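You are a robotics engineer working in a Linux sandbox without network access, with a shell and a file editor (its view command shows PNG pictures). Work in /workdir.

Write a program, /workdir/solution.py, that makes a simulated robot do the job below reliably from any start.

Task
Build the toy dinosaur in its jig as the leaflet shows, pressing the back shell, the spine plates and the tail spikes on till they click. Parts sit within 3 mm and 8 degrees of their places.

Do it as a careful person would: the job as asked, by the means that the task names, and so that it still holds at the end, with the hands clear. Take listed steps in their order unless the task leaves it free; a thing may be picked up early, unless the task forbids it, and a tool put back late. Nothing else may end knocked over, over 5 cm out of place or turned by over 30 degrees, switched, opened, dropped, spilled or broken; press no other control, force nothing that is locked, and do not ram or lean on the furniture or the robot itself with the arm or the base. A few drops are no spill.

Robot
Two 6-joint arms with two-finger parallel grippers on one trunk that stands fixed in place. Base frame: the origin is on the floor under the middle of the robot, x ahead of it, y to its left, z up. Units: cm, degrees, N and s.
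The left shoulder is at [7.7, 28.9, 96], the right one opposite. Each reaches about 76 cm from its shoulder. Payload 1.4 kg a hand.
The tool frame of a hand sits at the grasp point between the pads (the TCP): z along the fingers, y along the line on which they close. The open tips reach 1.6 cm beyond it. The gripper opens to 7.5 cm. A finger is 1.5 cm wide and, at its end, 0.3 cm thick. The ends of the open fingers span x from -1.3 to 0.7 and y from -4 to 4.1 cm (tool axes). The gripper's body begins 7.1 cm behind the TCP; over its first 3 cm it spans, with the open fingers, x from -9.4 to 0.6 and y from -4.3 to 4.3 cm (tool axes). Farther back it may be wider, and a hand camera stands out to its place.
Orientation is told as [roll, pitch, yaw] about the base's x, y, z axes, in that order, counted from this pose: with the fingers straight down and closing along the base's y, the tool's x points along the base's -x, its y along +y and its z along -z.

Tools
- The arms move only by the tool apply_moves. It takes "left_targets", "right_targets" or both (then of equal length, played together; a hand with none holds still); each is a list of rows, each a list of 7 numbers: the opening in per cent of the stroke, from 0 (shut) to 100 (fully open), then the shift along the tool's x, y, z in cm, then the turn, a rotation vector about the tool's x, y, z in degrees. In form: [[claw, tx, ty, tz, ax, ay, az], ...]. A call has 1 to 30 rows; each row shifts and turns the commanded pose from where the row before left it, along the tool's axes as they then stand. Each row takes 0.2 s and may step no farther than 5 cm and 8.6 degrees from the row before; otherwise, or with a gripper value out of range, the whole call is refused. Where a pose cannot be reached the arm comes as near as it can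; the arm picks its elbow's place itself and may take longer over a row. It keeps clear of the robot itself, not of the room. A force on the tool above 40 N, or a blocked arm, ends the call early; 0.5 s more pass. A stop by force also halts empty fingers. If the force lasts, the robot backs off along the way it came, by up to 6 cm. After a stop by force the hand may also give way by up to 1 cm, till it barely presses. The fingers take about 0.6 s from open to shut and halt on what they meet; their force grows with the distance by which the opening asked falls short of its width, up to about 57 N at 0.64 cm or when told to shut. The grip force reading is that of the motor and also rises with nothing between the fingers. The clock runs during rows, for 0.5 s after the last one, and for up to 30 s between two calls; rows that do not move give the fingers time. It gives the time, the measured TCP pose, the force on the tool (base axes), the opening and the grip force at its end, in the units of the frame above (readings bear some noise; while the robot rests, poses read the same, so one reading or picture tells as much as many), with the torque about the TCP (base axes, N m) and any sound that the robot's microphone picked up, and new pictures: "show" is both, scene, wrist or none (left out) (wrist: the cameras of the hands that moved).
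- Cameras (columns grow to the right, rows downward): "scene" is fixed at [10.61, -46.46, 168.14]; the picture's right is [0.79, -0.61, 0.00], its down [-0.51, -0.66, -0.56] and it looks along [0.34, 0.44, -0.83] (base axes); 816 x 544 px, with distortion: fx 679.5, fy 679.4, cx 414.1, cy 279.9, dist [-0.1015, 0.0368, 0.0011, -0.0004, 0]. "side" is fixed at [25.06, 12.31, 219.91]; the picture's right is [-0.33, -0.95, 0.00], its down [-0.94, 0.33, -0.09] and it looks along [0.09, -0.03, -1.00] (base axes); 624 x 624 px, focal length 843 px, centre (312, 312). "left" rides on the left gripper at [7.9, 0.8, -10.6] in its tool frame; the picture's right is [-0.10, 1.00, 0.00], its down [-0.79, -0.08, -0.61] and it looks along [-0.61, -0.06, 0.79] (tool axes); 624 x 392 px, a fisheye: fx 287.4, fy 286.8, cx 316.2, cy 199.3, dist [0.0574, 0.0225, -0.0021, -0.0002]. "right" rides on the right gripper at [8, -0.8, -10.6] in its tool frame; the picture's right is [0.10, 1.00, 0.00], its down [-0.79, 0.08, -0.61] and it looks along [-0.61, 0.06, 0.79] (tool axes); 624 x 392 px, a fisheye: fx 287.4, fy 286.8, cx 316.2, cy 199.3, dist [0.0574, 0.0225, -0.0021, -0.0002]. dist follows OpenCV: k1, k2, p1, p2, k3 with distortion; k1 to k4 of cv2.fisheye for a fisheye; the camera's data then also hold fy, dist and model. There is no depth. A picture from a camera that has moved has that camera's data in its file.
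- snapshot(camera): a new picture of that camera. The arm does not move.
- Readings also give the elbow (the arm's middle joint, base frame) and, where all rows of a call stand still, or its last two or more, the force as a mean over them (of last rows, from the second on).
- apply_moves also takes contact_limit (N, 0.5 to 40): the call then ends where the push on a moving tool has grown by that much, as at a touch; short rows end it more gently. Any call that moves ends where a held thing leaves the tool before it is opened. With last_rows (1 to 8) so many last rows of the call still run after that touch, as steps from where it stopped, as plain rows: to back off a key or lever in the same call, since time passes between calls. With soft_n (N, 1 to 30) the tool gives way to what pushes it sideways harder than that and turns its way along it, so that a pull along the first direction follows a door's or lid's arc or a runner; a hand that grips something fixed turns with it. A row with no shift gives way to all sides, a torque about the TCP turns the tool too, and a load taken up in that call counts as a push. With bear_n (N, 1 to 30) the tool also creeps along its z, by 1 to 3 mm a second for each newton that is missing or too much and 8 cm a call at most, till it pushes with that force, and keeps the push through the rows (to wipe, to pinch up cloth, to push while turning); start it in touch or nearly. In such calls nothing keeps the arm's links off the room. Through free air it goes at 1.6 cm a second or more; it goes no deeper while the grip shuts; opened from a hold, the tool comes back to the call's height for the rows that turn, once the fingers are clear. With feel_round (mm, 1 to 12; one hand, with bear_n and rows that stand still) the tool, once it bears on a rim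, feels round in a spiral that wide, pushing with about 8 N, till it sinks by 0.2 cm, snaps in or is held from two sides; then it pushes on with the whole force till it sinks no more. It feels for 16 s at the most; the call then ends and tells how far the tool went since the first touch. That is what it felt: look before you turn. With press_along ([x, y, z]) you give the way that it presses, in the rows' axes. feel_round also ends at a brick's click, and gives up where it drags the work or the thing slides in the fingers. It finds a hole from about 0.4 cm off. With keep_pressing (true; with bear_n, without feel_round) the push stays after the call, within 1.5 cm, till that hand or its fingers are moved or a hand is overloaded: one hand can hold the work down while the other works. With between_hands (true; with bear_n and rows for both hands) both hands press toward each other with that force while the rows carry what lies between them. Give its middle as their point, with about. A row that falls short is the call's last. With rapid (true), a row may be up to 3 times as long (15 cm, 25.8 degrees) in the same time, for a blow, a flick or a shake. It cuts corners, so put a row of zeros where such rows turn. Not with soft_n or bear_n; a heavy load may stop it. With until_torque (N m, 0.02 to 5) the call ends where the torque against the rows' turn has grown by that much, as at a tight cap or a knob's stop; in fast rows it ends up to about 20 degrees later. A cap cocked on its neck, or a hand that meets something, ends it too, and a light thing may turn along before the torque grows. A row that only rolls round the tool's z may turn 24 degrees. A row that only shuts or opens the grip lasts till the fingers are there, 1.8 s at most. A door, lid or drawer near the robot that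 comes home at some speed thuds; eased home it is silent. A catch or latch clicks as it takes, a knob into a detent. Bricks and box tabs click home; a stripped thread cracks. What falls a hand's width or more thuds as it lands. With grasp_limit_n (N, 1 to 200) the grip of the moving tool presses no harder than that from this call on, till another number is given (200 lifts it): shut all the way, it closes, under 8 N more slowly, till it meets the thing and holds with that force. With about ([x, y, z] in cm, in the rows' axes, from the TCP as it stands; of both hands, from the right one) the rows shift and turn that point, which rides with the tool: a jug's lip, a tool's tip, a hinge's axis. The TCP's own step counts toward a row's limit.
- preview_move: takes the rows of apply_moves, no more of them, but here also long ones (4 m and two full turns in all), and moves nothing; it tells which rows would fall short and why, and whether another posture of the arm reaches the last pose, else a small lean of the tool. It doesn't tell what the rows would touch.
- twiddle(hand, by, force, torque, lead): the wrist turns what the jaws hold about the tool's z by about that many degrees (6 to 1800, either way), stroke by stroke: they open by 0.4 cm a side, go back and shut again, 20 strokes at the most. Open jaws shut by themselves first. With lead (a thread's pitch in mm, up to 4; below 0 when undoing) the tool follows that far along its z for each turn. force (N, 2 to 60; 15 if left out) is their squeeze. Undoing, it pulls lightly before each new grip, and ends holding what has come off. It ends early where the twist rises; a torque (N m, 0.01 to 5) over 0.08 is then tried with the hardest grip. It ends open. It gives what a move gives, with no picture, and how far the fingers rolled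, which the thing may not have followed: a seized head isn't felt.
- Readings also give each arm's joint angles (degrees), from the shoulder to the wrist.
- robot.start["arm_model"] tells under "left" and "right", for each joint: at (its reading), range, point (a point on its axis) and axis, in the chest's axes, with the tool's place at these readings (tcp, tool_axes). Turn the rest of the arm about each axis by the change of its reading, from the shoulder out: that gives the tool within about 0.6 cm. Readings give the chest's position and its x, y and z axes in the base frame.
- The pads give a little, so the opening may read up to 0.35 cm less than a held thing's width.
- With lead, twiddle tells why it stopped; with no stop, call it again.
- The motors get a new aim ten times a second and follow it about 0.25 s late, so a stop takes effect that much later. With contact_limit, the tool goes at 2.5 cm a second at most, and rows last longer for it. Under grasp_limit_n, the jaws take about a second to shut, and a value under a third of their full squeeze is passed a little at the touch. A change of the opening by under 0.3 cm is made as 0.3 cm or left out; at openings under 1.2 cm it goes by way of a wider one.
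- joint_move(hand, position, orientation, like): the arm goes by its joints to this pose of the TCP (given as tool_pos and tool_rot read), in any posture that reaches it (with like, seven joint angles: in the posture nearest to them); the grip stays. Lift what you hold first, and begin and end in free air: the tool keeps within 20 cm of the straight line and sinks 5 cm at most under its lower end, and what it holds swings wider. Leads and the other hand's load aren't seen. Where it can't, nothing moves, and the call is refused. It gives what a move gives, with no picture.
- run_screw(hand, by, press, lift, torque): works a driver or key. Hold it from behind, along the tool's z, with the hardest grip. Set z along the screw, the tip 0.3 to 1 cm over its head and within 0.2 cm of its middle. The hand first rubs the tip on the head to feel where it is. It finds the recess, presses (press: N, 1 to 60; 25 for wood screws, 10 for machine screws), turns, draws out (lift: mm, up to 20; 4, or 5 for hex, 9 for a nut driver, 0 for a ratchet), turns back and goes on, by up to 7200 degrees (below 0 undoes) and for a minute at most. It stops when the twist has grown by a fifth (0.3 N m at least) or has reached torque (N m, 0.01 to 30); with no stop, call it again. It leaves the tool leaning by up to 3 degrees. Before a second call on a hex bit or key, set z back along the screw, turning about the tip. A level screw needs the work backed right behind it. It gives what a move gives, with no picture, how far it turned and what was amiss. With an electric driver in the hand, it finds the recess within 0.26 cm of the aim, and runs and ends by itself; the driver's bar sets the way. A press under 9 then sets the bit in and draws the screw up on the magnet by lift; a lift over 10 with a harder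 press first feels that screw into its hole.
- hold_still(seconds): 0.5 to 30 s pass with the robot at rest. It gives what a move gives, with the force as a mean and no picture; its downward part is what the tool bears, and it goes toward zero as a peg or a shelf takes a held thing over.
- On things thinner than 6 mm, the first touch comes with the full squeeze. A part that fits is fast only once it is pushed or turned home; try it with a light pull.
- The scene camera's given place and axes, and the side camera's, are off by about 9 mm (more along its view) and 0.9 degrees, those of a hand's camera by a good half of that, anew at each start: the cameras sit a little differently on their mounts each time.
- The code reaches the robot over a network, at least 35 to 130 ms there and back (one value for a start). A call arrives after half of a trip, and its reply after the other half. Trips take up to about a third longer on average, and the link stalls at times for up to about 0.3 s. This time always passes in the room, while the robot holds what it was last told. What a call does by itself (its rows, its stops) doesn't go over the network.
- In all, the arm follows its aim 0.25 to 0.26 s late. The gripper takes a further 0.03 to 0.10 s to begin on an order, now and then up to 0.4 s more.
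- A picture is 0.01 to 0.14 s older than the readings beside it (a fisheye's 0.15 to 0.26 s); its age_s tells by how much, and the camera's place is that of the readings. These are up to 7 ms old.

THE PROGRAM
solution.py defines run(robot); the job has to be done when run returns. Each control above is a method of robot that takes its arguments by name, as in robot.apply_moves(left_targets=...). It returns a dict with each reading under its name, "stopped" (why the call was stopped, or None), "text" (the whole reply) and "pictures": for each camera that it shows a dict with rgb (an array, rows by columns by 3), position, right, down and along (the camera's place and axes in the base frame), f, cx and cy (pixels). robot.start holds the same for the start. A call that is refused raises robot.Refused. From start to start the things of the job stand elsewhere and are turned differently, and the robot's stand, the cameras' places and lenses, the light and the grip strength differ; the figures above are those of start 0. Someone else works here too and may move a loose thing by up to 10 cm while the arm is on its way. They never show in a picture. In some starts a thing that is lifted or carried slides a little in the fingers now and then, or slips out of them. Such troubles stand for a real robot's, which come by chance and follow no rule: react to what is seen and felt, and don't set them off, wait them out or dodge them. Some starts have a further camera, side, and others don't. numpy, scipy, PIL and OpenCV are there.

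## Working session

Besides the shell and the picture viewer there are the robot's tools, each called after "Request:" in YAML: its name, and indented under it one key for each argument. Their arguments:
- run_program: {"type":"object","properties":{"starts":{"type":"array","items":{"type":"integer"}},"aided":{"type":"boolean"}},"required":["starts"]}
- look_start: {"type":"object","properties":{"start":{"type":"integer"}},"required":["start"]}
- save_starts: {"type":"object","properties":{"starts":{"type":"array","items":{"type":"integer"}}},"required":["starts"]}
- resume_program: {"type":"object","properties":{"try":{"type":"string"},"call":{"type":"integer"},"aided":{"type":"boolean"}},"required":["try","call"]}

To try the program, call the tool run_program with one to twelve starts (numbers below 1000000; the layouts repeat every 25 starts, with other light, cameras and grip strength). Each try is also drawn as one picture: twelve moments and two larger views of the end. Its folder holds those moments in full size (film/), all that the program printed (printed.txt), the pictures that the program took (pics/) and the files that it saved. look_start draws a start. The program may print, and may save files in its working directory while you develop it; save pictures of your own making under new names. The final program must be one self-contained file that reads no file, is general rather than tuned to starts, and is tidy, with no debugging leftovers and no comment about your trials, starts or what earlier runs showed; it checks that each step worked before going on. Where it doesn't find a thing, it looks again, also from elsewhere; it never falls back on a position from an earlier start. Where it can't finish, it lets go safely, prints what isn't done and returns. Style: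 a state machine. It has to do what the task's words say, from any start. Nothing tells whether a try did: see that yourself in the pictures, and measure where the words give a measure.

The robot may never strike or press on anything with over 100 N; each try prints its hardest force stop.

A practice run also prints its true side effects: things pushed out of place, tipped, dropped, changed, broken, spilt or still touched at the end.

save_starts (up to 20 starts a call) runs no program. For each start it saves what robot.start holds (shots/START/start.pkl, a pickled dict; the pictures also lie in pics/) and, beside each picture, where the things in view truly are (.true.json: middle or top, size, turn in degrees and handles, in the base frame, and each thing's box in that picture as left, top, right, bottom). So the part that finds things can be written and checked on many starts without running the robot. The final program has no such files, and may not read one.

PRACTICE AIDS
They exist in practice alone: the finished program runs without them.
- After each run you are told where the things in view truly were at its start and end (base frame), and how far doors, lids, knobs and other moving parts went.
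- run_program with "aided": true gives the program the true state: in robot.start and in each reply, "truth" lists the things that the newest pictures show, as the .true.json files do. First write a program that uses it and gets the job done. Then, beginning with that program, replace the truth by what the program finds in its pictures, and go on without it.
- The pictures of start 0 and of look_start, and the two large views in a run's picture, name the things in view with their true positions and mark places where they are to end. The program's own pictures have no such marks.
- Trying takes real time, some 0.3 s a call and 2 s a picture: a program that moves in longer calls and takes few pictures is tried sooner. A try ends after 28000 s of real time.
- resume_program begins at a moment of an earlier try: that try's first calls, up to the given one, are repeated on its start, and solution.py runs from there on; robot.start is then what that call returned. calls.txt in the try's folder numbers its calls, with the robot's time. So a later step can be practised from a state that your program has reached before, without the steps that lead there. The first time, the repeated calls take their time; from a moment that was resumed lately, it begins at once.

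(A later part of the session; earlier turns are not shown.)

```bash
cd /workdir && cat src/d_kinematics.py src/e_arm.py src/f_routes.py
```

```text
# ---------------------------------------------------------------- kinematics

MOTORS = [0, 1, 3, 4, 5, 6]


def read_pose(reply, side):
    roll, pitch, yaw = reply[side + "_tool_rot"]
    return pose(reply[side + "_tool_pos"], rotation(Z * yaw) @ rotation(Y * pitch) @ rotation(X * roll)) @ DOWN


class Chain:
    """One arm's joints in the base frame. Angles and poses may come in batches."""

    def __init__(self, start, side):
        model = start["arm_model"][side]
        chest = pose(start["chest position"], np.array(start["chest axes"]).T)
        self.home = np.array(model["at"])[MOTORS]
        self.low, self.high = np.array(model["range"])[MOTORS].T
        self.safe = (np.maximum(self.low + 4, [-180, -60, 28, -90, 25, -180]),
                     np.minimum(self.high - 4, [180, 110, 170, 90, 155, 180]))
        self.points = carry(chest, np.array(model["point"])[MOTORS])
        self.axes = unit(np.array(model["axis"])[MOTORS] @ chest[:3, :3].T)
        left, _, right = np.linalg.svd(np.array(model["tool_axes"]).T)
        self.tool = chest @ pose(model["tcp"], left @ right)
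        self.generators = np.zeros((6, 4, 4))
        for generator, axis, point in zip(self.generators, self.axes, self.points):
            generator[:3, :3] = np.cross(np.eye(3), axis)
            generator[:3, 3] = np.cross(point, axis)

    def links(self, angles):
        """How each of the six links has moved from the home posture."""
        turn = np.radians(angles - self.home)[..., None, None]
        links = np.eye(4) + np.sin(turn) * self.generators + (1 - np.cos(turn)) * (self.generators @ self.generators)
        for k in range(1, 6):
            links[..., k, :, :] = links[..., k - 1, :, :] @ links[..., k, :, :]
        return links

    def forward(self, angles):
        return self.links(angles)[..., 5, :, :] @ self.tool

    def joints(self, angles):
        """The tool's pose, and a point on and the direction of each joint's axis."""
        links = self.links(angles)
        points = (links[..., :3, :3] @ self.points[..., None])[..., 0] + links[..., :3, 3]
        return links[..., 5, :, :] @ self.tool, points, (links[..., :3, :3] @ self.axes[..., None])[..., 0]

    def jacobian(self, angles):
        """The tool's pose, and its shift (cm) and turn (degrees) per degree of each joint."""
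        tool, points, axes = self.joints(angles)
        shift = np.radians(np.cross(axes, tool[..., None, :3, 3] - points))
        return tool, np.concatenate([shift, axes], -1).swapaxes(-1, -2)

    def solve(self, goal, angles=None, limits=None, turn_weight=0.3):
        """Joint angles for the goal, and by how much (about in cm) they miss it."""
        if angles is None:
            angles = self.first_guess(goal)
        low, high = limits or (self.low, self.high)
        scale = np.repeat([1, turn_weight], 3)
        for _ in range(14):
            tool, jacobian = self.jacobian(angles)
            turn = np.cross(tool[..., :3, :3], goal[..., :3, :3], axis=-2).sum(-1) / 2
            miss = np.concatenate([goal[..., :3, 3] - tool[..., :3, 3], np.degrees(turn)], -1) * scale
            if np.abs(miss).max() < 1e-4:
                break
            across = (jacobian * scale[:, None]).swapaxes(-1, -2)
            pull = across @ miss[..., None]
            free = ~np.where(pull[..., 0] < 0, angles <= low, angles >= high)[..., None]
            across = across * free
            step = np.linalg.solve(across @ across.swapaxes(-1, -2) + 2e-5 * np.eye(6), pull * free)[..., 0]
            step *= np.minimum(1, 25 / np.maximum(np.abs(step).max(-1, keepdims=True), 1e-9))
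            angles = np.clip(angles + step, low, high)
        flipped = (tool[..., :3, :3] * goal[..., :3, :3]).sum((-1, -2)) < 1
        return angles, np.linalg.norm(miss, axis=-1) + 30 * flipped

    def first_guess(self, goal):
        """A posture near the goal: the arm swung toward the wrist, the hand rolled to suit."""
        wrist = goal[..., :3, 3] - 16.7 * goal[..., :3, 2] - 4.4 * goal[..., :3, 0] - self.points[0]
        swing = np.arctan2(wrist[..., 1], wrist[..., 0])
        angles = np.zeros(swing.shape + (6,)) + [0, 40, 70, 60, 90, 0]
        angles[..., 0] = np.degrees(swing) * np.sign(self.axes[0, 2])
        outward = np.cos(swing) * goal[..., 0, 2] + np.sin(swing) * goal[..., 1, 2]
        angles[..., 3] -= np.degrees(np.arctan2(outward, -goal[..., 2, 2]))
        tool, _, axes = self.joints(angles)
        sine = (np.cross(tool[..., :3, 1], goal[..., :3, 1]) * axes[..., 5, :]).sum(-1)
        angles[..., 5] = np.degrees(np.arctan2(sine, (tool[..., :3, 1] * goal[..., :3, 1]).sum(-1)))
        return np.clip(angles, self.low, self.high)


# ---------------------------------------------------------------- arms

JOINT_STIFFNESS = np.radians([8000, 8000, 8000, 1000, 1000, 1000])  # N cm per degree
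JOINT_FRICTION = np.array([0.18, 0.78, 0.5, 0.35, 0.3, 0.25])  # degrees by which a joint trails
RELUCTANCE = np.array([0.3, 0.15, 0.2, 0.03, 0.03, 0.03])  # of each joint, to take part in a fine correction
FIX_WEIGHTS = np.array([1, 1, 0.5, 0, 0, 0.2])
GEAR_PLAY = 0.15
STROKE = 7.5
ROW_SHIFT, ROW_TURN = 3.5, 8.0
BALL_RADII = np.array([5, 6, 5, 4.7, 4.7, 5, 4.6, 4.2, 8, 4.5, 2])
LINK_BALLS = slice(0, 8)


class Calibration:
    """Where the tool truly is at given joint readings: a Kalman filter on the arm's flaws.

    Each joint has an offset, a passing drift, a flex under gravity and gear play.
    The arm's base and the tool each have a small twist besides.
    """

    DRIFT = np.array([0.1, 0.1, 0.12, 0.2, 0.15, 0.15])

    def __init__(self, chain, base):
        self.chain, self.base, self.tip = chain, base, np.eye(4)
        self.flaws = np.array([np.zeros(6), np.zeros(6), [0, 0.02, 0.015, 0.05, 0.05, 0],
                               [-GEAR_PLAY, 0, 0, 0, -0.07, -0.05]])
        self.covariance = np.diag(np.r_[0.8, 0.8, 0.8, 3, 3, 3, self.DRIFT, 0, 0.01, 0.01, 0.02, 0.02, 0,
                                        0.04, 0, 0, 0, 0.04, 0.04, 2.5, 2.5, 1.2, 0.4, 0.8, 1.5,
                                        0.15, 0.15, 0.15, 0.4, 0.4, 0.4] ** 2)
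        self.angles, self.play = chain.home, np.zeros(6)

    def _terms(self, angles):
        tool, points, axes = self.chain.joints(angles)
        masses = np.repeat((tool[..., :3, 3] - 9 * tool[..., :3, 2])[..., None, :], 6, -2)
        masses[..., 1, :] = (masses[..., 1, :] + points[..., 2, :]) / 2
        load = (axes * np.cross(masses - points, -Z)).sum(-1)
        return np.stack(np.broadcast_arrays(1.0, 1.0, load, self.play), -2)

    def _bend(self, angles):
        return (self.flaws * self._terms(angles)).sum(-2)

    def tool(self, angles):
        return self.base @ self.chain.forward(angles + self._bend(angles)) @ self.tip

    def balls(self, angles):
        """The centres of balls, of BALL_RADII, that cover the arm's links and its hand."""
        tool, points, _ = self.chain.joints(angles + self._bend(angles))
        shoulder, elbow, wrist, motor = np.moveaxis(points[..., 1:5, :], -2, 0)
        hand = np.moveaxis(carry(tool, [(-4.4, 0, -16.6), (-4.4, 0, -7), (0, 0, -1), (8, 0, -10.6)]), -2, 0)
        centres = [(shoulder + elbow) / 2, *np.linspace(elbow, wrist, 5), hand[0] + 6.5 * unit(motor - hand[0]), *hand]
        return carry(self.base, np.stack(centres, -2))

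    def solve(self, goal, near=None):
        """Joint readings that put the tool at a pose in the world, and by how much they miss it."""
        bent, miss = self.chain.solve(inverse(self.base) @ goal @ inverse(self.tip), near)
        return bent - self._bend(bent - self._bend(bent)), miss

    def advance(self, angles):
        """Takes in a new reading."""
        moved, self.angles = angles - self.angles, angles
        self.play = np.clip(self.play + moved / GEAR_PLAY, -1, 1)
        keep = np.ones(len(self.covariance))
        keep[6:12] = np.exp(-np.abs(moved) / 10 - 0.02)
        self.flaws[1] *= keep[6:12]
        self.covariance *= np.outer(keep, keep)
        self.covariance[6:12, 6:12] += np.diag(self.DRIFT ** 2 * (1 - keep[6:12] ** 2))

    def _sensitivity(self):
        tool, shoulder = self.tool(self.angles), carry(self.base, self.chain.points[0])
        jacobian = np.kron(np.eye(2), self.base[:3, :3]) @ self.chain.jacobian(self.angles + self._bend(self.angles))[1]
        base = np.eye(6)
        base[:3, 3:] = np.radians(np.cross(np.eye(3), tool[:3, 3] - shoulder)).T
        return np.hstack([*(jacobian * term for term in self._terms(self.angles)), base,
                          np.kron(np.eye(2), tool[:3, :3])])

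    def doubt(self):
        """The covariance of the tool's pose."""
        sensitivity = self._sensitivity()
        return sensitivity @ self.covariance @ sensitivity.T

    def learn(self, tool, covariance):
        """Takes in the tool's pose as fitted to a picture, with doubt() as its prior."""
        doubt = self.doubt()
        gain = self.covariance @ self._sensitivity().T @ np.linalg.inv(doubt)
        self.covariance -= gain @ (doubt - covariance) @ gain.T
        for _ in range(3):
            step = gain @ twist_between(self.tool(self.angles), tool)
            self.flaws += step[:24].reshape(4, 6)
            self.base = twisted(self.base, step[24:30], carry(self.base, self.chain.points[0]))
            self.tip = self.tip @ pose(step[30:33], rotation(step[33:]))


def camera_pose(picture):
    left, _, right = np.linalg.svd(np.array([picture["right"], picture["down"], picture["along"]]).T)
    return pose(picture["position"], left @ right)


class Arm:
    """Moves one hand by its joints and keeps track of where it is and what it holds."""

    def __init__(self, robot, side, base):
        self.robot, self.side = robot, side
        self.chain = Chain(robot.start, side)
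        self.calibration = Calibration(self.chain, base)
        self.mount = inverse(read_pose(robot.start, side)) @ camera_pose(robot.start["pictures"][side])
        self.balance = np.zeros(2)
        self.opening = STROKE
        self.held = self.grasp = self.partner = None
        self.sag, self.drag = np.zeros(6), np.zeros(6)
        self.sounds = []
        self.read(robot.start)
        self.command = self.angles

    @property
    def angles(self):
        return self.calibration.angles

    @property
    def pose(self):
        """The tool's pose in the world, as last seen and carried on by the readings."""
        return self.calibration.tool(self.angles)

    def read(self, reply):
        self.reply, self.width = reply, reply[self.side + "_width"]
        self.sounds += re.findall("snap|pop", str(reply.get("heard")))
        rough = np.array(reply[self.side + "_joint angles"])[MOTORS]
        self.calibration.advance(self.chain.solve(read_pose(reply, self.side), rough)[0])
        if self.held is not None:
            self.held.pose = self.pose @ self.grasp

    def solve(self, goal):
        return self.calibration.solve(goal, self.angles)[0]

    def follow(self, postures, pace=1.0, **options):
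        """Commands the joints through these postures. Returns whether they got to the last."""
        rows, reached = [], []
        for posture in postures:
            start = reached[-1] if reached else self.command
            count = 1
            while True:
                between = np.linspace(start, posture, count + 1)
                frames = self.chain.forward(between)
                steps = [inverse(a) @ b for a, b in zip(frames, frames[1:])]
                steps = np.array([np.r_[step[:3, 3], rotation_vector(step[:3, :3])] for step in steps])
                excess = (np.linalg.norm(steps.reshape(-1, 2, 3), axis=2) / [ROW_SHIFT, ROW_TURN]).max() / pace
                if excess <= 1:
                    break
                count = int(count * excess) + 1
            rows += [[100 * self.opening / STROKE, *step] for step in steps.round(5).tolist()]
            reached += list(between[1:])
        for first in range(0, len(rows), 30):
            self.read(self.robot.apply_moves(**{self.side + "_targets": rows[first:first + 30]},
                                             **{"show": "none", **options}))
            self.command = reached[min(first + 30, len(rows)) - 1]
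            if self.reply["stopped"] or "out of reach" in self.reply["text"]:
                self.command = self.angles + self.sag
                return False
        return True

    def resync(self):
        """In free air, makes the robot's commanded pose the one that is reckoned with here."""
        frame = self.chain.forward(self.command)
        rot = frame @ DOWN
        turns = np.degrees([np.arctan2(rot[2, 1], rot[2, 2]), -np.arcsin(rot[2, 0]), np.arctan2(rot[1, 0], rot[0, 0])])
        self.read(self.robot.joint_move(hand=self.side, position=frame[:3, 3].tolist(), orientation=turns.tolist(),
                                        like=np.insert(self.command, 2, 0).tolist()))

    def line(self, goal):
        """Postures along the straight line from the tool's pose to the goal."""
        twist = twist_between(self.pose, goal)
        count = int(max(length(twist[:3]) / 1.5, length(twist[3:]) / 6)) + 1
        return self.solve(np.array([blend(self.pose, goal, (k + 1) / count) for k in range(count)]))

    def go(self, postures, gain=0.5, **options):
        """Goes through the postures, commanding ahead by what the joints lose to friction and sag."""
        commands, last = [], self.angles
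        for posture in postures:
            self.drag = np.clip(self.drag + (posture - last) / 0.3, -1, 1)
            commands.append(posture + self.sag + self.drag * JOINT_FRICTION)
            last = posture
        arrived = self.follow(commands, **options)
        if arrived:
            self.sag += gain * (last - self.angles)
        return arrived

    def step(self, goal, **options):
        """Goes straight to a pose in the world."""
        return self.go(self.line(goal), **options)

    def jacobian(self, point):
        """The shift of a point of the tool, and its turn, per degree of each joint, in world axes."""
        tool, jacobian = self.chain.jacobian(self.angles)
        jacobian[:3] += np.radians(np.cross(jacobian[3:].T, tool[:3, :3] @ point)).T
        return np.kron(np.eye(2), self.calibration.base[:3, :3]) @ jacobian

    def fixing(self, twist, point):
        """The turns of the joints, mostly of the wrist's, that shift and yaw a point of the tool a little."""
        jacobian = self.jacobian(point)
        weighted = jacobian.T * FIX_WEIGHTS ** 2
        return np.linalg.solve(weighted @ jacobian + np.diag(RELUCTANCE ** 2), weighted @ twist)

    def creep(self, twist, fix, point):
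        """Moves the command on by a small twist, and by a fix that is left to the wrist.

        Shoulder and elbow stick and slip whenever they reverse, so they are kept going one way.
        """
        step = np.linalg.solve(self.jacobian(point), twist) + self.fixing(fix, point)
        drag, self.drag = self.drag, np.clip(self.drag + step / 0.3, -1, 1)
        return self.follow([self.command + step + (self.drag - drag) * JOINT_FRICTION])

    def pushing(self, force, point):
        """By how much the command must lead the joints to press with a force at a point of the tool."""
        return np.degrees(force @ self.jacobian(point)[:3]) / JOINT_STIFFNESS

    def grip(self, opening, **options):
        self.opening = float(np.clip(opening, 0, STROKE))
        return self.follow([self.command] * 2, **options)

    def view(self):
        """A new picture, from where the camera is believed to be."""
        self.follow([self.command], show="wrist")
        view = View(self.reply["pictures"][self.side], self.pose @ self.mount, self.balance)
        view.pivot = inverse(self.mount)[:3, 3]
        view.riders = gripper(inverse(self.mount), self.width)
        view.prior = (view.pose, np.linalg.inv(self.calibration.doubt()))
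        return view

    def calibrate_mount(self):
        """Finds where the camera sits on the hand, from the fingers at several openings."""
        weights = stiffness(0.5, 0.4)
        for opening in (STROKE, 5.0, 3.0, 1.5):
            self.grip(opening)
            view = self.view()
            view.pose, view.riders = self.mount, []
            view.prior = (self.mount, weights)
            fingers = gripper(np.eye(4), self.width)
            fit([(view, finger) for finger in fingers[:2]], [view], fingers, (20, 10, 4, 3))
            self.mount, weights = view.pose, np.linalg.inv(view.covariance)


# ---------------------------------------------------------------- room and routes

def make_finger_points():
    """Points on the finger at +y, close together near its tip."""
    levels, points, z = np.array(FINGER_LEVELS)[::-1].T, [], FINGER_LEVELS[0][0]
    while z > levels[0, 0]:
        spacing = 0.3 + 0.13 * (FINGER_LEVELS[0][0] - z)
        back, inner, outer = (np.interp(z, levels[0], column) for column in levels[1:])
        points += [(x, y, z) for x in np.linspace(back, 0.45, int((0.45 - back) / spacing) + 2) for y in (inner, outer)]
        z -= spacing
    return np.array(points)


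FINGER_POINTS = make_finger_points()
PALM_POINTS = np.array([(x, y, z) for x in np.linspace(-9.4, 0.7, 7) for y in np.linspace(-4.4, 4.4, 6)
                        for z in (-6.9, -11) if z > -7 or abs(y) > 4 or x < -9])
WRIST_POINTS = np.vstack([level(z, 3.2, 3.2, 2, 8, -4.4) for z in (-13, -16, -20)])


def hand_points(arm, opening, load=None):
    """Points on the hand, its camera and its load (tool frame), and the room that each needs."""
    finger = FINGER_POINTS + Y * opening / 2
    points = np.vstack([finger, finger * [1, -1, 1], PALM_POINTS, WRIST_POINTS])
    needs = 0.07 * np.maximum(-points[:, 2], 0)
    rod = np.linspace(carry(arm.mount, -Z), (0, 0, -14), 5)
    carried = np.zeros((0, 3)) if load is None else load
    return np.vstack([points, rod, carried]), np.r_[needs, 2.0, np.full(4, 1.4), np.zeros(len(carried))]


def room(points, needs, bodies, limit=1.0, floor=TABLE_Z):
    """For each set of points, the least gap between them and the floor or the bodies, up to a limit."""
    gaps, reach = points[..., 2] - floor, limit + needs.max()
    corners = box(*np.c_[points.min((0, 1)), points.max((0, 1))].ravel())
    for body in bodies:
        to_body, (low, high) = inverse(body.pose), body.shape.bounds + [[-reach], [reach]]
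        span = carry(to_body, corners)
        if (span.max(0) > low).all() and (span.min(0) < high).all():
            local = carry(to_body, points)
            near = ((local > low) & (local < high)).all(-1)
            gaps[near] = np.minimum(gaps[near], body.shape.clearance(local[near], reach))
    return np.minimum((gaps - needs).min(1), limit)


def room_from_robot(arm, angles):
    """For each posture, the gap between the hand and the robot's beam, shoulder and upper arm."""
    tools, joints, _ = arm.chain.joints(angles)
    hull = np.vstack([box(-0.4, 0.4, -4.1, 4.1, 1.6, 1.6)[::2], PALM.corners, WRIST_POINTS, arm.mount[:3, 3]])
    points = carry(tools, hull)
    beyond = np.abs(points - [0, 0, 81.2]) - [16.3, 44, 4.4]
    gaps = np.linalg.norm(np.maximum(beyond, 0), axis=-1) + np.minimum(beyond.max(-1), 0)
    for start, end, radius in ((joints[:, 0] - 4 * Z, joints[:, 0] + 4 * Z, 7.3), (joints[:, 1], joints[:, 2], 4.4)):
        offset, along = points - start[:, None], (end - start)[:, None]
        share = np.clip((offset * along).sum(-1) / (along * along).sum(-1), 0, 1)
        gaps = np.minimum(gaps, np.linalg.norm(offset - share[..., None] * along, axis=-1) - radius)
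    gaps[:, -1] -= 1.2
    return gaps.min(1)


def room_for_arm(arm, angles, scene):
    """For each posture, the least gap of the links to the fixtures and of the hand to the robot."""
    links = arm.calibration.balls(angles)[:, LINK_BALLS]
    return np.minimum(room(links, BALL_RADII[LINK_BALLS], scene.fixtures, 5.0), room_from_robot(arm, angles))


def room_from_partner(arm, angles):
    own, other = arm.calibration.balls(angles), arm.partner.calibration.balls(arm.partner.angles)
    return (np.linalg.norm(own[:, :, None] - other, axis=-1) - BALL_RADII - BALL_RADII[:, None]).min((1, 2))


def reach(arm, frames, scene):
    """Postures for poses in the world, and how awkward each is (inf where it is out of reach)."""
    angles, miss = arm.calibration.solve(frames)
    low, high = arm.chain.safe
    spare, gap = np.minimum(angles - low, high - angles), room_for_arm(arm, angles, scene)
    cost = (np.maximum(1 - spare / [10, 10, 25, 10, 20, 8], 0) ** 2).sum(1) + np.maximum(1 - gap / 3, 0) ** 2
    return angles, np.where((miss < 0.02) & (spare.min(1) > 0) & (gap > 0.6), cost, np.inf)


def find_route(arm, goal, scene):
    """Postures that lead to the goal through free air, as low as is safe; or None."""
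    load = None if arm.held is None else carry(arm.grasp, arm.held.shape.skin)
    points, needs = hand_points(arm, max(arm.opening, arm.width), load)
    ends, bodies = np.array([arm.angles, goal]), scene.bodies(arm.held)

    def gaps(postures):
        return np.min([room(carry(arm.calibration.tool(postures), points), needs, bodies, 2.0),
                       room_for_arm(arm, postures, scene) + 0.8, room_from_partner(arm, postures)], axis=0)

    def clear(route):
        marks = carry(arm.chain.forward(route), [(0, 0, 0), (9, 0, -10), (-9, 0, -10)])
        counts = np.linalg.norm(np.diff(marks, axis=0), axis=2).max(1) / 1.2 + 2
        path = np.vstack([np.linspace(a, b, int(n)) for a, b, n in zip(route, route[1:], counts)])
        away = np.linalg.norm(arm.chain.forward(path)[:, None, :3, 3] - marks[[0, -1], 0], axis=2)
        wanted = np.minimum((end_gaps + 0.25 * away).min(1), 1.8)
        return all((gaps(path[k::3]) >= wanted[k::3]).all() for k in range(min(3, len(path))))

    end_gaps = np.minimum(gaps(ends), 1.4) - 0.3
    chance = np.random.default_rng(0)
    for attempt in range(80):
        lift = min(2.5 * attempt, 12.5) + chance.uniform(-12, 8) * (attempt > 5)
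        shifts = Z * lift + chance.normal(0, 0.2 * attempt, (2, 3)) * [1, 1, 0.2] * (attempt > 5)
        frames = np.array([shifted(f, s) for f, s in zip(arm.chain.forward(ends), shifts)])
        route = np.vstack([ends[:1], arm.chain.solve(frames, ends, arm.chain.safe, 0.05)[0], ends[1:]])
        if clear(route):
            return route[1:]
    return None


def travel(arm, goal, scene):
    """Takes the arm to a posture by a free route. Returns whether it got there."""
    route = find_route(arm, goal, scene)
    return route is not None and arm.go(np.repeat(route, [2, 2, 1], axis=0))


def parking(arm, scene):
    """A folded posture, swung as far outward as the room allows."""
    postures = np.array([[swing, -12, 108, 62, 90, 0] for swing in range(-30, 31, 10)], float)
    return postures[np.argmax(np.minimum(room_for_arm(arm, postures, scene), 4.0))]


def viewpoints(arm, target, distance, scene, aside=0.0):
    """Free postures from which the camera sees a point ahead or aside, the steep and easy ones first."""
    outward = heading(target - carry(arm.calibration.base, arm.chain.points[0]))
    sight = carry(arm.mount, distance * unit([aside, -0.15, 1]))
    yaws, pitches = np.array(list(itertools.product(range(-90, 91, 30), range(30, -41, -10)))).T
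    frames = np.array([pose(target) @ turned(Z * (outward + yaw)) @ turned(Y * pitch) @ DOWN @ pose(-sight)
                       for yaw, pitch in zip(yaws, pitches)])
    angles, cost = reach(arm, frames, scene)
    points, needs = hand_points(arm, STROKE)
    free = np.minimum(room(carry(frames, points), needs, scene.bodies(), 2.5), room_for_arm(arm, angles, scene))
    cost += np.where(free < 2.5, np.inf, ((pitches - 30) / 25) ** 2 + (yaws / 70) ** 2)
    return [(cost[k], angles[k]) for k in np.argsort(cost) if np.isfinite(cost[k])]


def side_viewpoints(arm, scene):
    """Postures from which the camera sees the part in the other hand from the side, the best first."""
    holder, load, found = arm.partner, arm.partner.held, []
    bodies = [load, *gripper(holder.pose, holder.width), *scene.bodies(load)]
    skin = 0.9 * carry(load.pose, load.shape.skin[::2]) + 0.1 * load.centre
    for distance, aside in itertools.product((18, 21, 25, 30, 36), (-1, 0, 1)):
        for _, angles in viewpoints(arm, load.centre, distance, scene, aside):
            eye = carry(arm.calibration.tool(angles), arm.mount[:3, 3])
            squareness = abs(unit(eye - load.centre) @ holder.pose[:3, 1])
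            if squareness > 0.5 and room_from_partner(arm, angles[None])[0] > 1:
                seen = np.mean(first_hit(bodies, eye, unit(skin - eye))[2] == 0)
                found += [(squareness * np.sqrt(seen) / distance, angles)] * int(seen > 0.15)
    return [angles for _, angles in sorted(found, key=lambda pair: -pair[0])]
```

```bash
cd /workdir && cat src/i_planning.py src/b2_leaflet.py
```

```text
# ---------------------------------------------------------------- grasps and plans

# Per kind of part, the ways to pinch it: (centre, closing axis, width, spots of the pad, penalty).
# A spot of the pad is given by its x and its distance from the fingertip.
DEEP, SHALLOW = [(-0.1, 0.65)], [(0, 0.35)]
CORNERS = [(0.22, 0.16), (-0.22, 0.16)]
PINCHES = {
    "belly": [((x, 0, -0.6), Y, 5.4, DEEP, 0.15 * abs(x)) for x in (0, -1.5, 1.5)],
    "back": [((x, 0, 0.7), Y, 5.35, [(-0.1, 0.45)], 0.2 * abs(x)) for x in (0, -1, 1, -2.5, 2.5)],
    "leg": [((0.885, 0, 4.2), Y, 2.58, DEEP, 0), ((0.51, 0, 4.4), X, 2.52, SHALLOW, 0.5),
            *(((0.84, 0, 3.0), rotation(Z * angle) @ X, width, DEEP, 2.0)
              for angle, width in ((0, 1.7), (30, 2.0), (-30, 2.0), (90, 2.3)))],
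    "head": [((2.9, 0, 1.3), Y, 1.95, DEEP, 0), ((1.2, 0, 1.3), Y, 2.2, DEEP, 0.4),
             ((4.9, 0, 1.12), Y, 2.14, SHALLOW, 0.8), ((4.6, 0, 1.12), Z, 2.2, DEEP, 2.0)],
    "tail": [((3.0, 0, 1.1), Y, 2.1, DEEP, 0), ((5.2, 0, 0.9), Y, 1.85, DEEP, 0.4),
             ((8.4, 0, 0.95), Y, 3.19, SHALLOW, 0.8), ((8.4, 0, 0.72), Z, 1.45, DEEP, 2.0)],
    "spike": [((0, 0, 0.82), Y, 1.2, SHALLOW, 0)],
    **{kind: [((0, 0, 1.05), Y, 0.5, DEEP, 0), ((0, 0, 0.466 * high[2]), X, 2 * high[0], SHALLOW + CORNERS, 1.5)]
       for kind in PLATES for high in [SHAPES[kind].bounds[1]]}}
# Pinches that will do only for moving a part to a better spot.
ROUGH_PINCHES = {
    "belly": [((x, 0, -0.6), Y, 5.4, DEEP, 1) for x in (-4.3, 4.3)],
    "back": [((x, 0, 0.7), Y, 5.3, [(-0.1, 0.45)], 1) for x in (-4.3, 4.3)],
    "leg": [((0.85, 0, z), rotation(Z * angle) @ X, 2.0, SHALLOW, 0.5) for z in (0.6, 1.8) for angle in (0, 45, 90, 135)]
    + [((0.6, 0, 2.85), Z, 5.7, SHALLOW, 1)],
    "head": [((6.3, 0, 0.95), Y, 1.85, SHALLOW, 1), ((1.0, 0, 1.4), Z, 2.7, DEEP, 2), ((3.2, 0, 1.25), Z, 1.85, DEEP, 1.5)],
    "tail": [((1.0, 0, 1.3), Y, 2.3, DEEP, 1), ((10.6, 0, 0.9), Y, 3.19, SHALLOW, 1), ((3.0, 0, 1.1), Z, 2.2, DEEP, 1.5)],
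    "spike": [((0, 0, 0.97), Z, 3.21, SHALLOW, 0.5), ((0, 0, 1.3), Y, 1.0, SHALLOW, 1), ((0, 0, 0.2), Y, 1.2, SHALLOW, 0.3)],
    **{kind: [((0, 0, (high[2] - 0.7) / 2), Z, high[2] + 0.7, CORNERS, 1)]
       for kind in PLATES for high in [SHAPES[kind].bounds[1]]}}
FINGER_GAP = 0.45
HOVER = 2.5
REGRASP_COST = 4.0
# Who takes a part and how, and where it goes. If that is a site, the pose is relative to the site.
Move = collections.namedtuple("Move", "cost part arm grasp site pose")


class Grasp:
    """The tool's pose in a part's frame, and the width of the part there. A rough grasp may shift the part."""

    def __init__(self, frame, width, penalty=0.0, rough=False):
        self.frame, self.width, self.penalty, self.rough = frame, width, penalty, rough
        self.opening = min(max(width + 2 * FINGER_GAP, 1.5), STROKE)


def pinching(centre, axis, spots, tilts):
    """The poses of the tool, at each tilt about the closing axis, that put a spot of the pads on a centre."""
    approach = unit(np.cross(np.cross(axis, -Z if abs(axis[2]) < 0.9 else X), axis))
    for (x, bite), y, tilt in itertools.product(spots, (axis, -axis), tilts):
        z = rotation(axis * tilt) @ approach
        yield pose(centre, np.c_[np.cross(y, z), y, z]) @ pose((-x, 0, bite - FINGER_LEVELS[0][0])), bite


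@functools.cache
def grasps_of(kind):
    found = []
    for centre, axis, width, spots, penalty in PINCHES[kind]:
        finger = FINGER_POINTS + Y * width / 2
        points = np.vstack([finger, finger * [1, -1, 1], PALM_POINTS])
        found += [Grasp(frame, width, penalty + 2 * max(0.3 - bite, 0))
                  for frame, bite in pinching(centre, axis, spots, np.arange(0, 360, 7.5))
                  if SHAPES[kind].clearance(carry(frame, points), 0).min() > -0.13]
    return found


def rough_grasps(part):
    """Grasps of a lying part whose closing axis is askew, so that the part turns as the fingers shut."""
    found, ground = [], carry(part.pose, part.shape.corners)[:, 2].min()
    for centre, axis, width, spots, penalty in PINCHES[part.name] + ROUGH_PINCHES[part.name]:
        centre, lengthwise, axis = carry(part.pose, centre), width > 2.8 and abs(axis[2]) > 0.9, part.pose[:3, :3] @ axis
        yaws = (0, -12, 12) if lengthwise else (0, -16, 16, -32, 32)
        for yaw, skew in itertools.product(yaws, (0, -11, 11, -22, 22)):
            closing = rotation(Z * (heading(axis) + yaw)) @ rotation(Y * skew) @ X
            askew = min(angle_between(closing, axis), angle_between(closing, -axis))
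            if askew < 40:
                span = width + 0.45 * (width * (1 / np.cos(np.radians(askew)) - 1) + 1.5 * np.tan(np.radians(abs(yaw))))
                tips = np.vstack(mirrored([(0.42, span / 2 + FINGER_GAP + 0.36, FINGER_LEVELS[0][0])]))
                for tool, bite in pinching(centre, closing, spots, range(-50, 51, 10)):
                    lift = max(ground + 0.1 - carry(tool, tips)[:, 2].min(), 0)
                    if lift < bite + 0.1:
                        found.append(Grasp(inverse(part.pose) @ shifted(tool, Z * lift), span,
                                           penalty + (askew / 22) ** 2 + 4 * lift + 0.5, rough=True))
    return found


def pokes_of(kind):
    """The poses of the shut fingers, in a part's frame, in which their tips rest on its top."""
    top = pose(Z * SHAPES[kind].bounds[1, 2])
    return [Grasp(top @ turned(Z * yaw) @ turned(Y * pitch) @ DOWN @ pose((0.42 * np.sign(pitch), 0, -FINGER_LEVELS[0][0])), 0)
            for yaw, pitch in itertools.product(range(0, 360, 15), range(-30, 31, 10))]


def way_up(tool):
    """The steepest way out that lies in the plane of the pads."""
    return unit(Z - tool[2, 1] * tool[:3, 1])


def sunk_depth(part, frame, tool):
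    """How far the fingertips reach below the top of the part."""
    return carry(frame, part.shape.corners)[:, 2].max() - carry(tool, FINGER_POINTS)[:, 2].min()


def hover_height(part, frame, grasp, site):
    """How far above its place the hand stands clear, with or without the part."""
    return max(sunk_depth(part, frame, frame @ grasp.frame), 0 if site is None else ENTRIES[part.name].clear) + HOVER


def thinned(items, most):
    return items[::1 + len(items) // most]


class Planner:
    """Finds the hand and the grasp that take a part to a site, by way of other places if need be.

    Costs come as tables with a row per arm and a column per grasp; inf marks what can't be done.
    """

    def __init__(self, scene, arms, part, grasps):
        self.scene, self.arms, self.part, self.grasps = scene, arms, part, grasps

    def costs(self, frame, site=None, among=True, most_skew=25):
        """The cost of holding the part at a pose."""
        tools = frame @ np.array([grasp.frame for grasp in self.grasps])
        lean = np.degrees(np.arccos(np.clip(-tools[:, 2, 2], -1, 1)))
        skew = np.degrees(np.arcsin(np.abs(tools[:, 2, 1]) - 1e-9))
        allowed = among & np.tile((lean < 62) & (skew < most_skew), (2, 1))
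        costs = np.where(allowed, (lean / 45) ** 2 + (2 * skew / most_skew) ** 2, np.inf)
        bodies = self.scene.bodies(self.part) + [Body(self.part.shape, frame)]
        for arm, cost in zip(self.arms, costs):
            for height in (0, 1):
                live = np.nonzero(np.isfinite(cost))[0]
                if len(live):
                    frames = tools[live]
                    for tool, k in zip(frames, live if height else []):
                        tool[:3, 3] += way_up(tool) * hover_height(self.part, frame, self.grasps[k], site)
                    cost[live] += reach(arm, frames, self.scene)[1] * (1.5 - height)
            for k in np.nonzero(np.isfinite(cost))[0]:
                cost[k] += self.grasps[k].penalty + self.tightness(arm, tools[k], self.grasps[k], bodies)
        return costs

    def tightness(self, arm, tool, grasp, bodies):
        """The cost of the little room that the hand has at a grasp and on the way out of it."""
        points, needs = hand_points(arm, grasp.opening)
        lifts = way_up(tool) * np.array([0, 0.6, 1.3, 2.2, 3.4, 5])[:, None, None]
        gap = room(carry(tool, points) + lifts, needs, bodies, 0.35).min()
        if gap > -0.1:
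            shut = room(carry(tool, hand_points(arm, grasp.width)[0])[None], needs, bodies[:-1], 0.35)[0]
            gap = min(gap, shut)
        return np.inf if gap < -0.04 else 2 * (1 - gap / 0.35) ** 2

    def poses_in(self, site):
        turns = [turned(Z * yaw) for yaw in range(0, 360, 15)] if self.part.name == "spike" else twins(self.part.name)
        return [site.pose @ turn for turn in turns]

    def on_mat(self, attitude, near, margin):
        """The poses of the part, turned about the vertical from an attitude, on free spots of the mat, nearest first."""
        shape = self.part.shape
        lying = pose(rot=attitude) @ pose(-shape.centre)
        lying = shifted(lying, -Z * carry(lying, shape.corners)[:, 2].min())
        spots = np.array(list(itertools.product((-13, -10.5, -2, 4, 10), range(-44, 36, 4), [0])))
        found, others = [], [body for body in self.scene.bodies(self.part) if body.name != "mat"]
        for spot in spots[np.argsort(np.linalg.norm(spots - near, axis=1))]:
            frames = np.array([pose(spot, rotation(Z * yaw)) @ lying for yaw in range(0, 360, 30)])
            skins = carry(frames, shape.skin[::3])
            inside = (skins[..., :2] - margin > MAT_EDGES[::2]) & (skins[..., :2] + margin < MAT_EDGES[1::2])
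            found += list(frames[inside.all((1, 2)) & (room(skins, np.zeros(1), others, margin, -np.inf) >= margin)])
        return found

    def stops(self, target):
        """(site, pose) of the places where the part may be set down the right way up, the nearest first."""
        if self.part.name in PLATES:
            spare = [site for site in self.scene.sites if site.takes(self.part.name) and site.kind != self.part.name]
            return [(site, frame) for site in spare for frame in self.poses_in(site)]
        upright = rotation(turn_onto(RESTS[self.part.name][0], -Z))
        return [(None, frame) for frame in self.on_mat(upright, (self.part.centre + 2 * target.pose[:3, 3]) / 3, 1.0)]

    def move(self, costs, site, frame, more=0.0):
        arm, grasp = np.unravel_index(np.argmin(costs), costs.shape)
        return Move(costs.min() + more, self.part, self.arms[arm], self.grasps[grasp], site,
                    frame if site is None else inverse(site.pose) @ frame)

    def ends(self, target):
        """The cost of holding the part in the target, for each of its poses there."""
        return np.array([self.costs(frame, target) for frame in self.poses_in(target)])

    def plan(self, target, start, ends, direct=True):
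        """The first move of the cheapest way with one stop at most, given the cost of taking the part up."""
        end = ends.min(0)
        best = cheapest(self.move(start + costs, target, frame, 0 if direct else np.inf)
                        for costs, frame in zip(ends, self.poses_in(target)))
        if best.cost > start.min() + end.min() + REGRASP_COST + 1:
            among, tried = (start < start.min() + 3) | (end < end.min() + 3), 0
            for site, frame in self.stops(target):
                costs = self.costs(frame, site, among)
                best = cheapest([best, self.move(start + costs, site, frame, (costs + end).min() + REGRASP_COST)])
                tried += 1 if np.isfinite(best.cost) else 0.1
                if tried > 40:
                    break
        return best

    def mover(self, start):
        """A planner for the handiest few grasps, rough ones too, and the cost of taking the part up by them."""
        grasps = self.grasps
        if self.part.site is None and all(arm.held is None for arm in self.arms):
            rough = Planner(self.scene, self.arms, self.part, rough_grasps(self.part))
            grasps, start = grasps + rough.grasps, np.hstack([start, rough.costs(self.part.pose)])
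        best = np.unique(np.argsort(start, axis=1)[:, :12])
        return Planner(self.scene, self.arms, self.part, [grasps[k] for k in best]), start[:, best]

    def detour(self, target, start, ends):
        """The move to a place from which there is a plan; failing that, one that tips the part toward upright."""
        mover, start = self.mover(start)
        if not np.isfinite(start).any():
            return mover.move(start, None, self.part.pose)
        stops, onward = thinned(self.stops(target), 60), ends.min(0)
        tables = [self.costs(frame, site) for site, frame in stops]
        for costs in tables:
            onward = np.minimum(onward, costs + (costs + ends.min(0)).min() + REGRASP_COST)
        if self.part.site is None:
            stops = [(None, frame) for frame in self.on_mat(self.part.pose[:3, :3], target.pose[:3, 3], 2.0)[:480]]
        moves = [mover.move(start + np.inf, None, self.part.pose)]
        for site, frame in stops[::5 if len(stops) > 120 else 1]:
            costs = start + mover.costs(frame, site, np.isfinite(start))
            if np.isfinite(costs).any():
                rest = (self.costs(frame, site, np.isfinite(onward)) + onward).min()
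                moves.append(mover.move(costs, site, frame, rest + REGRASP_COST))
        best = cheapest(moves)
        return best if np.isfinite(best.cost) else mover.tumble(start)

    def tumble(self, start):
        """The move that lets the part go just over the mat, as nearly upright as the hand can turn it."""
        attitude, moves = self.part.pose[:3, :3], [self.move(start + np.inf, None, self.part.pose)]
        turn = turn_onto(attitude @ RESTS[self.part.name][0], -Z)
        for angle in range(int(min(length(turn), 100)), -10, -10):
            for frame in self.on_mat(rotation(unit(turn) * angle) @ attitude, np.zeros(3), 2.0)[:300:7]:
                for height in (0.2, 0.8):
                    costs = start + self.costs(shifted(frame, Z * height), None, np.isfinite(start), 55)
                    moves.append(self.move(costs, None, shifted(frame, Z * height), 3 * height + 50))
            if np.isfinite(cheapest(moves).cost):
                break
        return cheapest(moves)


def cheapest(moves):
    return min(moves, key=lambda move: move.cost)


def next_move(scene, arms, parts, target):
    """The first move toward filling a site with one of these parts. Its cost is inf if there is none."""
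    planners = [Planner(scene, arms, part, grasps_of(part.name)) for part in parts]
    ends = planners[0].ends(target)
    starts = [(planner, planner.costs(planner.part.pose, planner.part.site)) for planner in planners]
    starts.sort(key=lambda pair: min((pair[1] + ends).min(), pair[1].min() + REGRASP_COST + 10))
    for method, (planner, start) in itertools.product((Planner.plan, Planner.detour), starts):
        move = method(planner, target, start, ends)
        if np.isfinite(move.cost):
            break
    return move


# ---------------------------------------------------------------- what the leaflet shows

# Per kind of part, how it goes home: the point of it that has to be steered, the heights over its seat at
# which it meets a rim, the height at which it is clear of everything there, and by how much it stands off
# along its own x in between.
Entry = collections.namedtuple("Entry", "key gates clear aside")
ENTRIES = {"belly": Entry((0, 0, -2), (0.6,), 1.5, 0), "leg": Entry((-0.3, 0, 4.35), (1.15,), 4.9, 0.6),
           "head": Entry((-0.3, 0, 1.05), (1.4,), 1.7, 0.5), "tail": Entry((-0.3, 0, 1.05), (1.4,), 1.7, 0.5),
           "back": Entry((0, 0, -0.6), (0.95, 0.62), 2.0, 0), "spike": Entry((0, 0, -0.63), (0.65,), 0.63, 0),
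           **{kind: Entry((0, 0, -0.7), (0.72,), 0.7, 0) for kind in PLATES}}


class Site:
    """A place for a part: on the bench, or on the part that sits in another site."""

    def __init__(self, name, kind, host, position, yaw=0, snaps=False):
        self.name, self.kind, self.host, self.snaps = name, kind, host, snaps
        self.local = pose(position, rotation(Z * yaw))
        self.part, self.done = None, False

    @property
    def pose(self):
        if self.host is None:
            return self.local
        return (self.host.pose if self.host.part is None else self.host.part.pose) @ self.local

    def takes(self, kind):
        """Whether a part of this kind can be put here now. Any plate stands in any slot."""
        fits = kind == self.kind or kind in PLATES and self.kind in (None, *PLATES)
        return fits and self.part is None and (self.host is None or self.host.done)


def make_steps():
    """The leaflet's steps, each a list of sites that may be filled in any order."""
    small, medium, large = PLATES
    belly = Site("belly shell", "belly", None, (0, 0, 5.87), 90)
    legs = [Site("leg", "leg", belly, (x, 2.75 * side, -4.87), 90 * side) for x in (3.2, -3.2) for side in (1, -1)]
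    head = Site("head", "head", belly, (6.85, 0, -1.67))
    tail = Site("tail", "tail", belly, (-6.85, 0, -1.67), 180)
    back = Site("back shell", "back", belly, (0, 0, 0), snaps=True)
    ridge = [Site(kind + " on the back", kind, back, (x, 0, z), snaps=True)
             for (x, z), kind in zip(BACK_SLOTS, (small, medium, large, medium, small))]
    ends = [Site(f"{kind} on the {host.name}", kind, host, (x, 0, z), snaps=True)
            for (x, z), kind, host in zip([NECK_SLOT, *TAIL_SLOTS], (small, medium, small), (head, tail, tail))]
    spikes = [Site("tail spike", "spike", tail, hole, snaps=True) for hole in CLUB_HOLES]
    return [[belly], legs, [head, tail], [back], ridge, ends, spikes]


def make_rack_slots():
    return [Site("rack", None, None, (x, -25.76 - 5 * k, 1.2), 90) for x in (5, 10.5) for k in range(4)]
```

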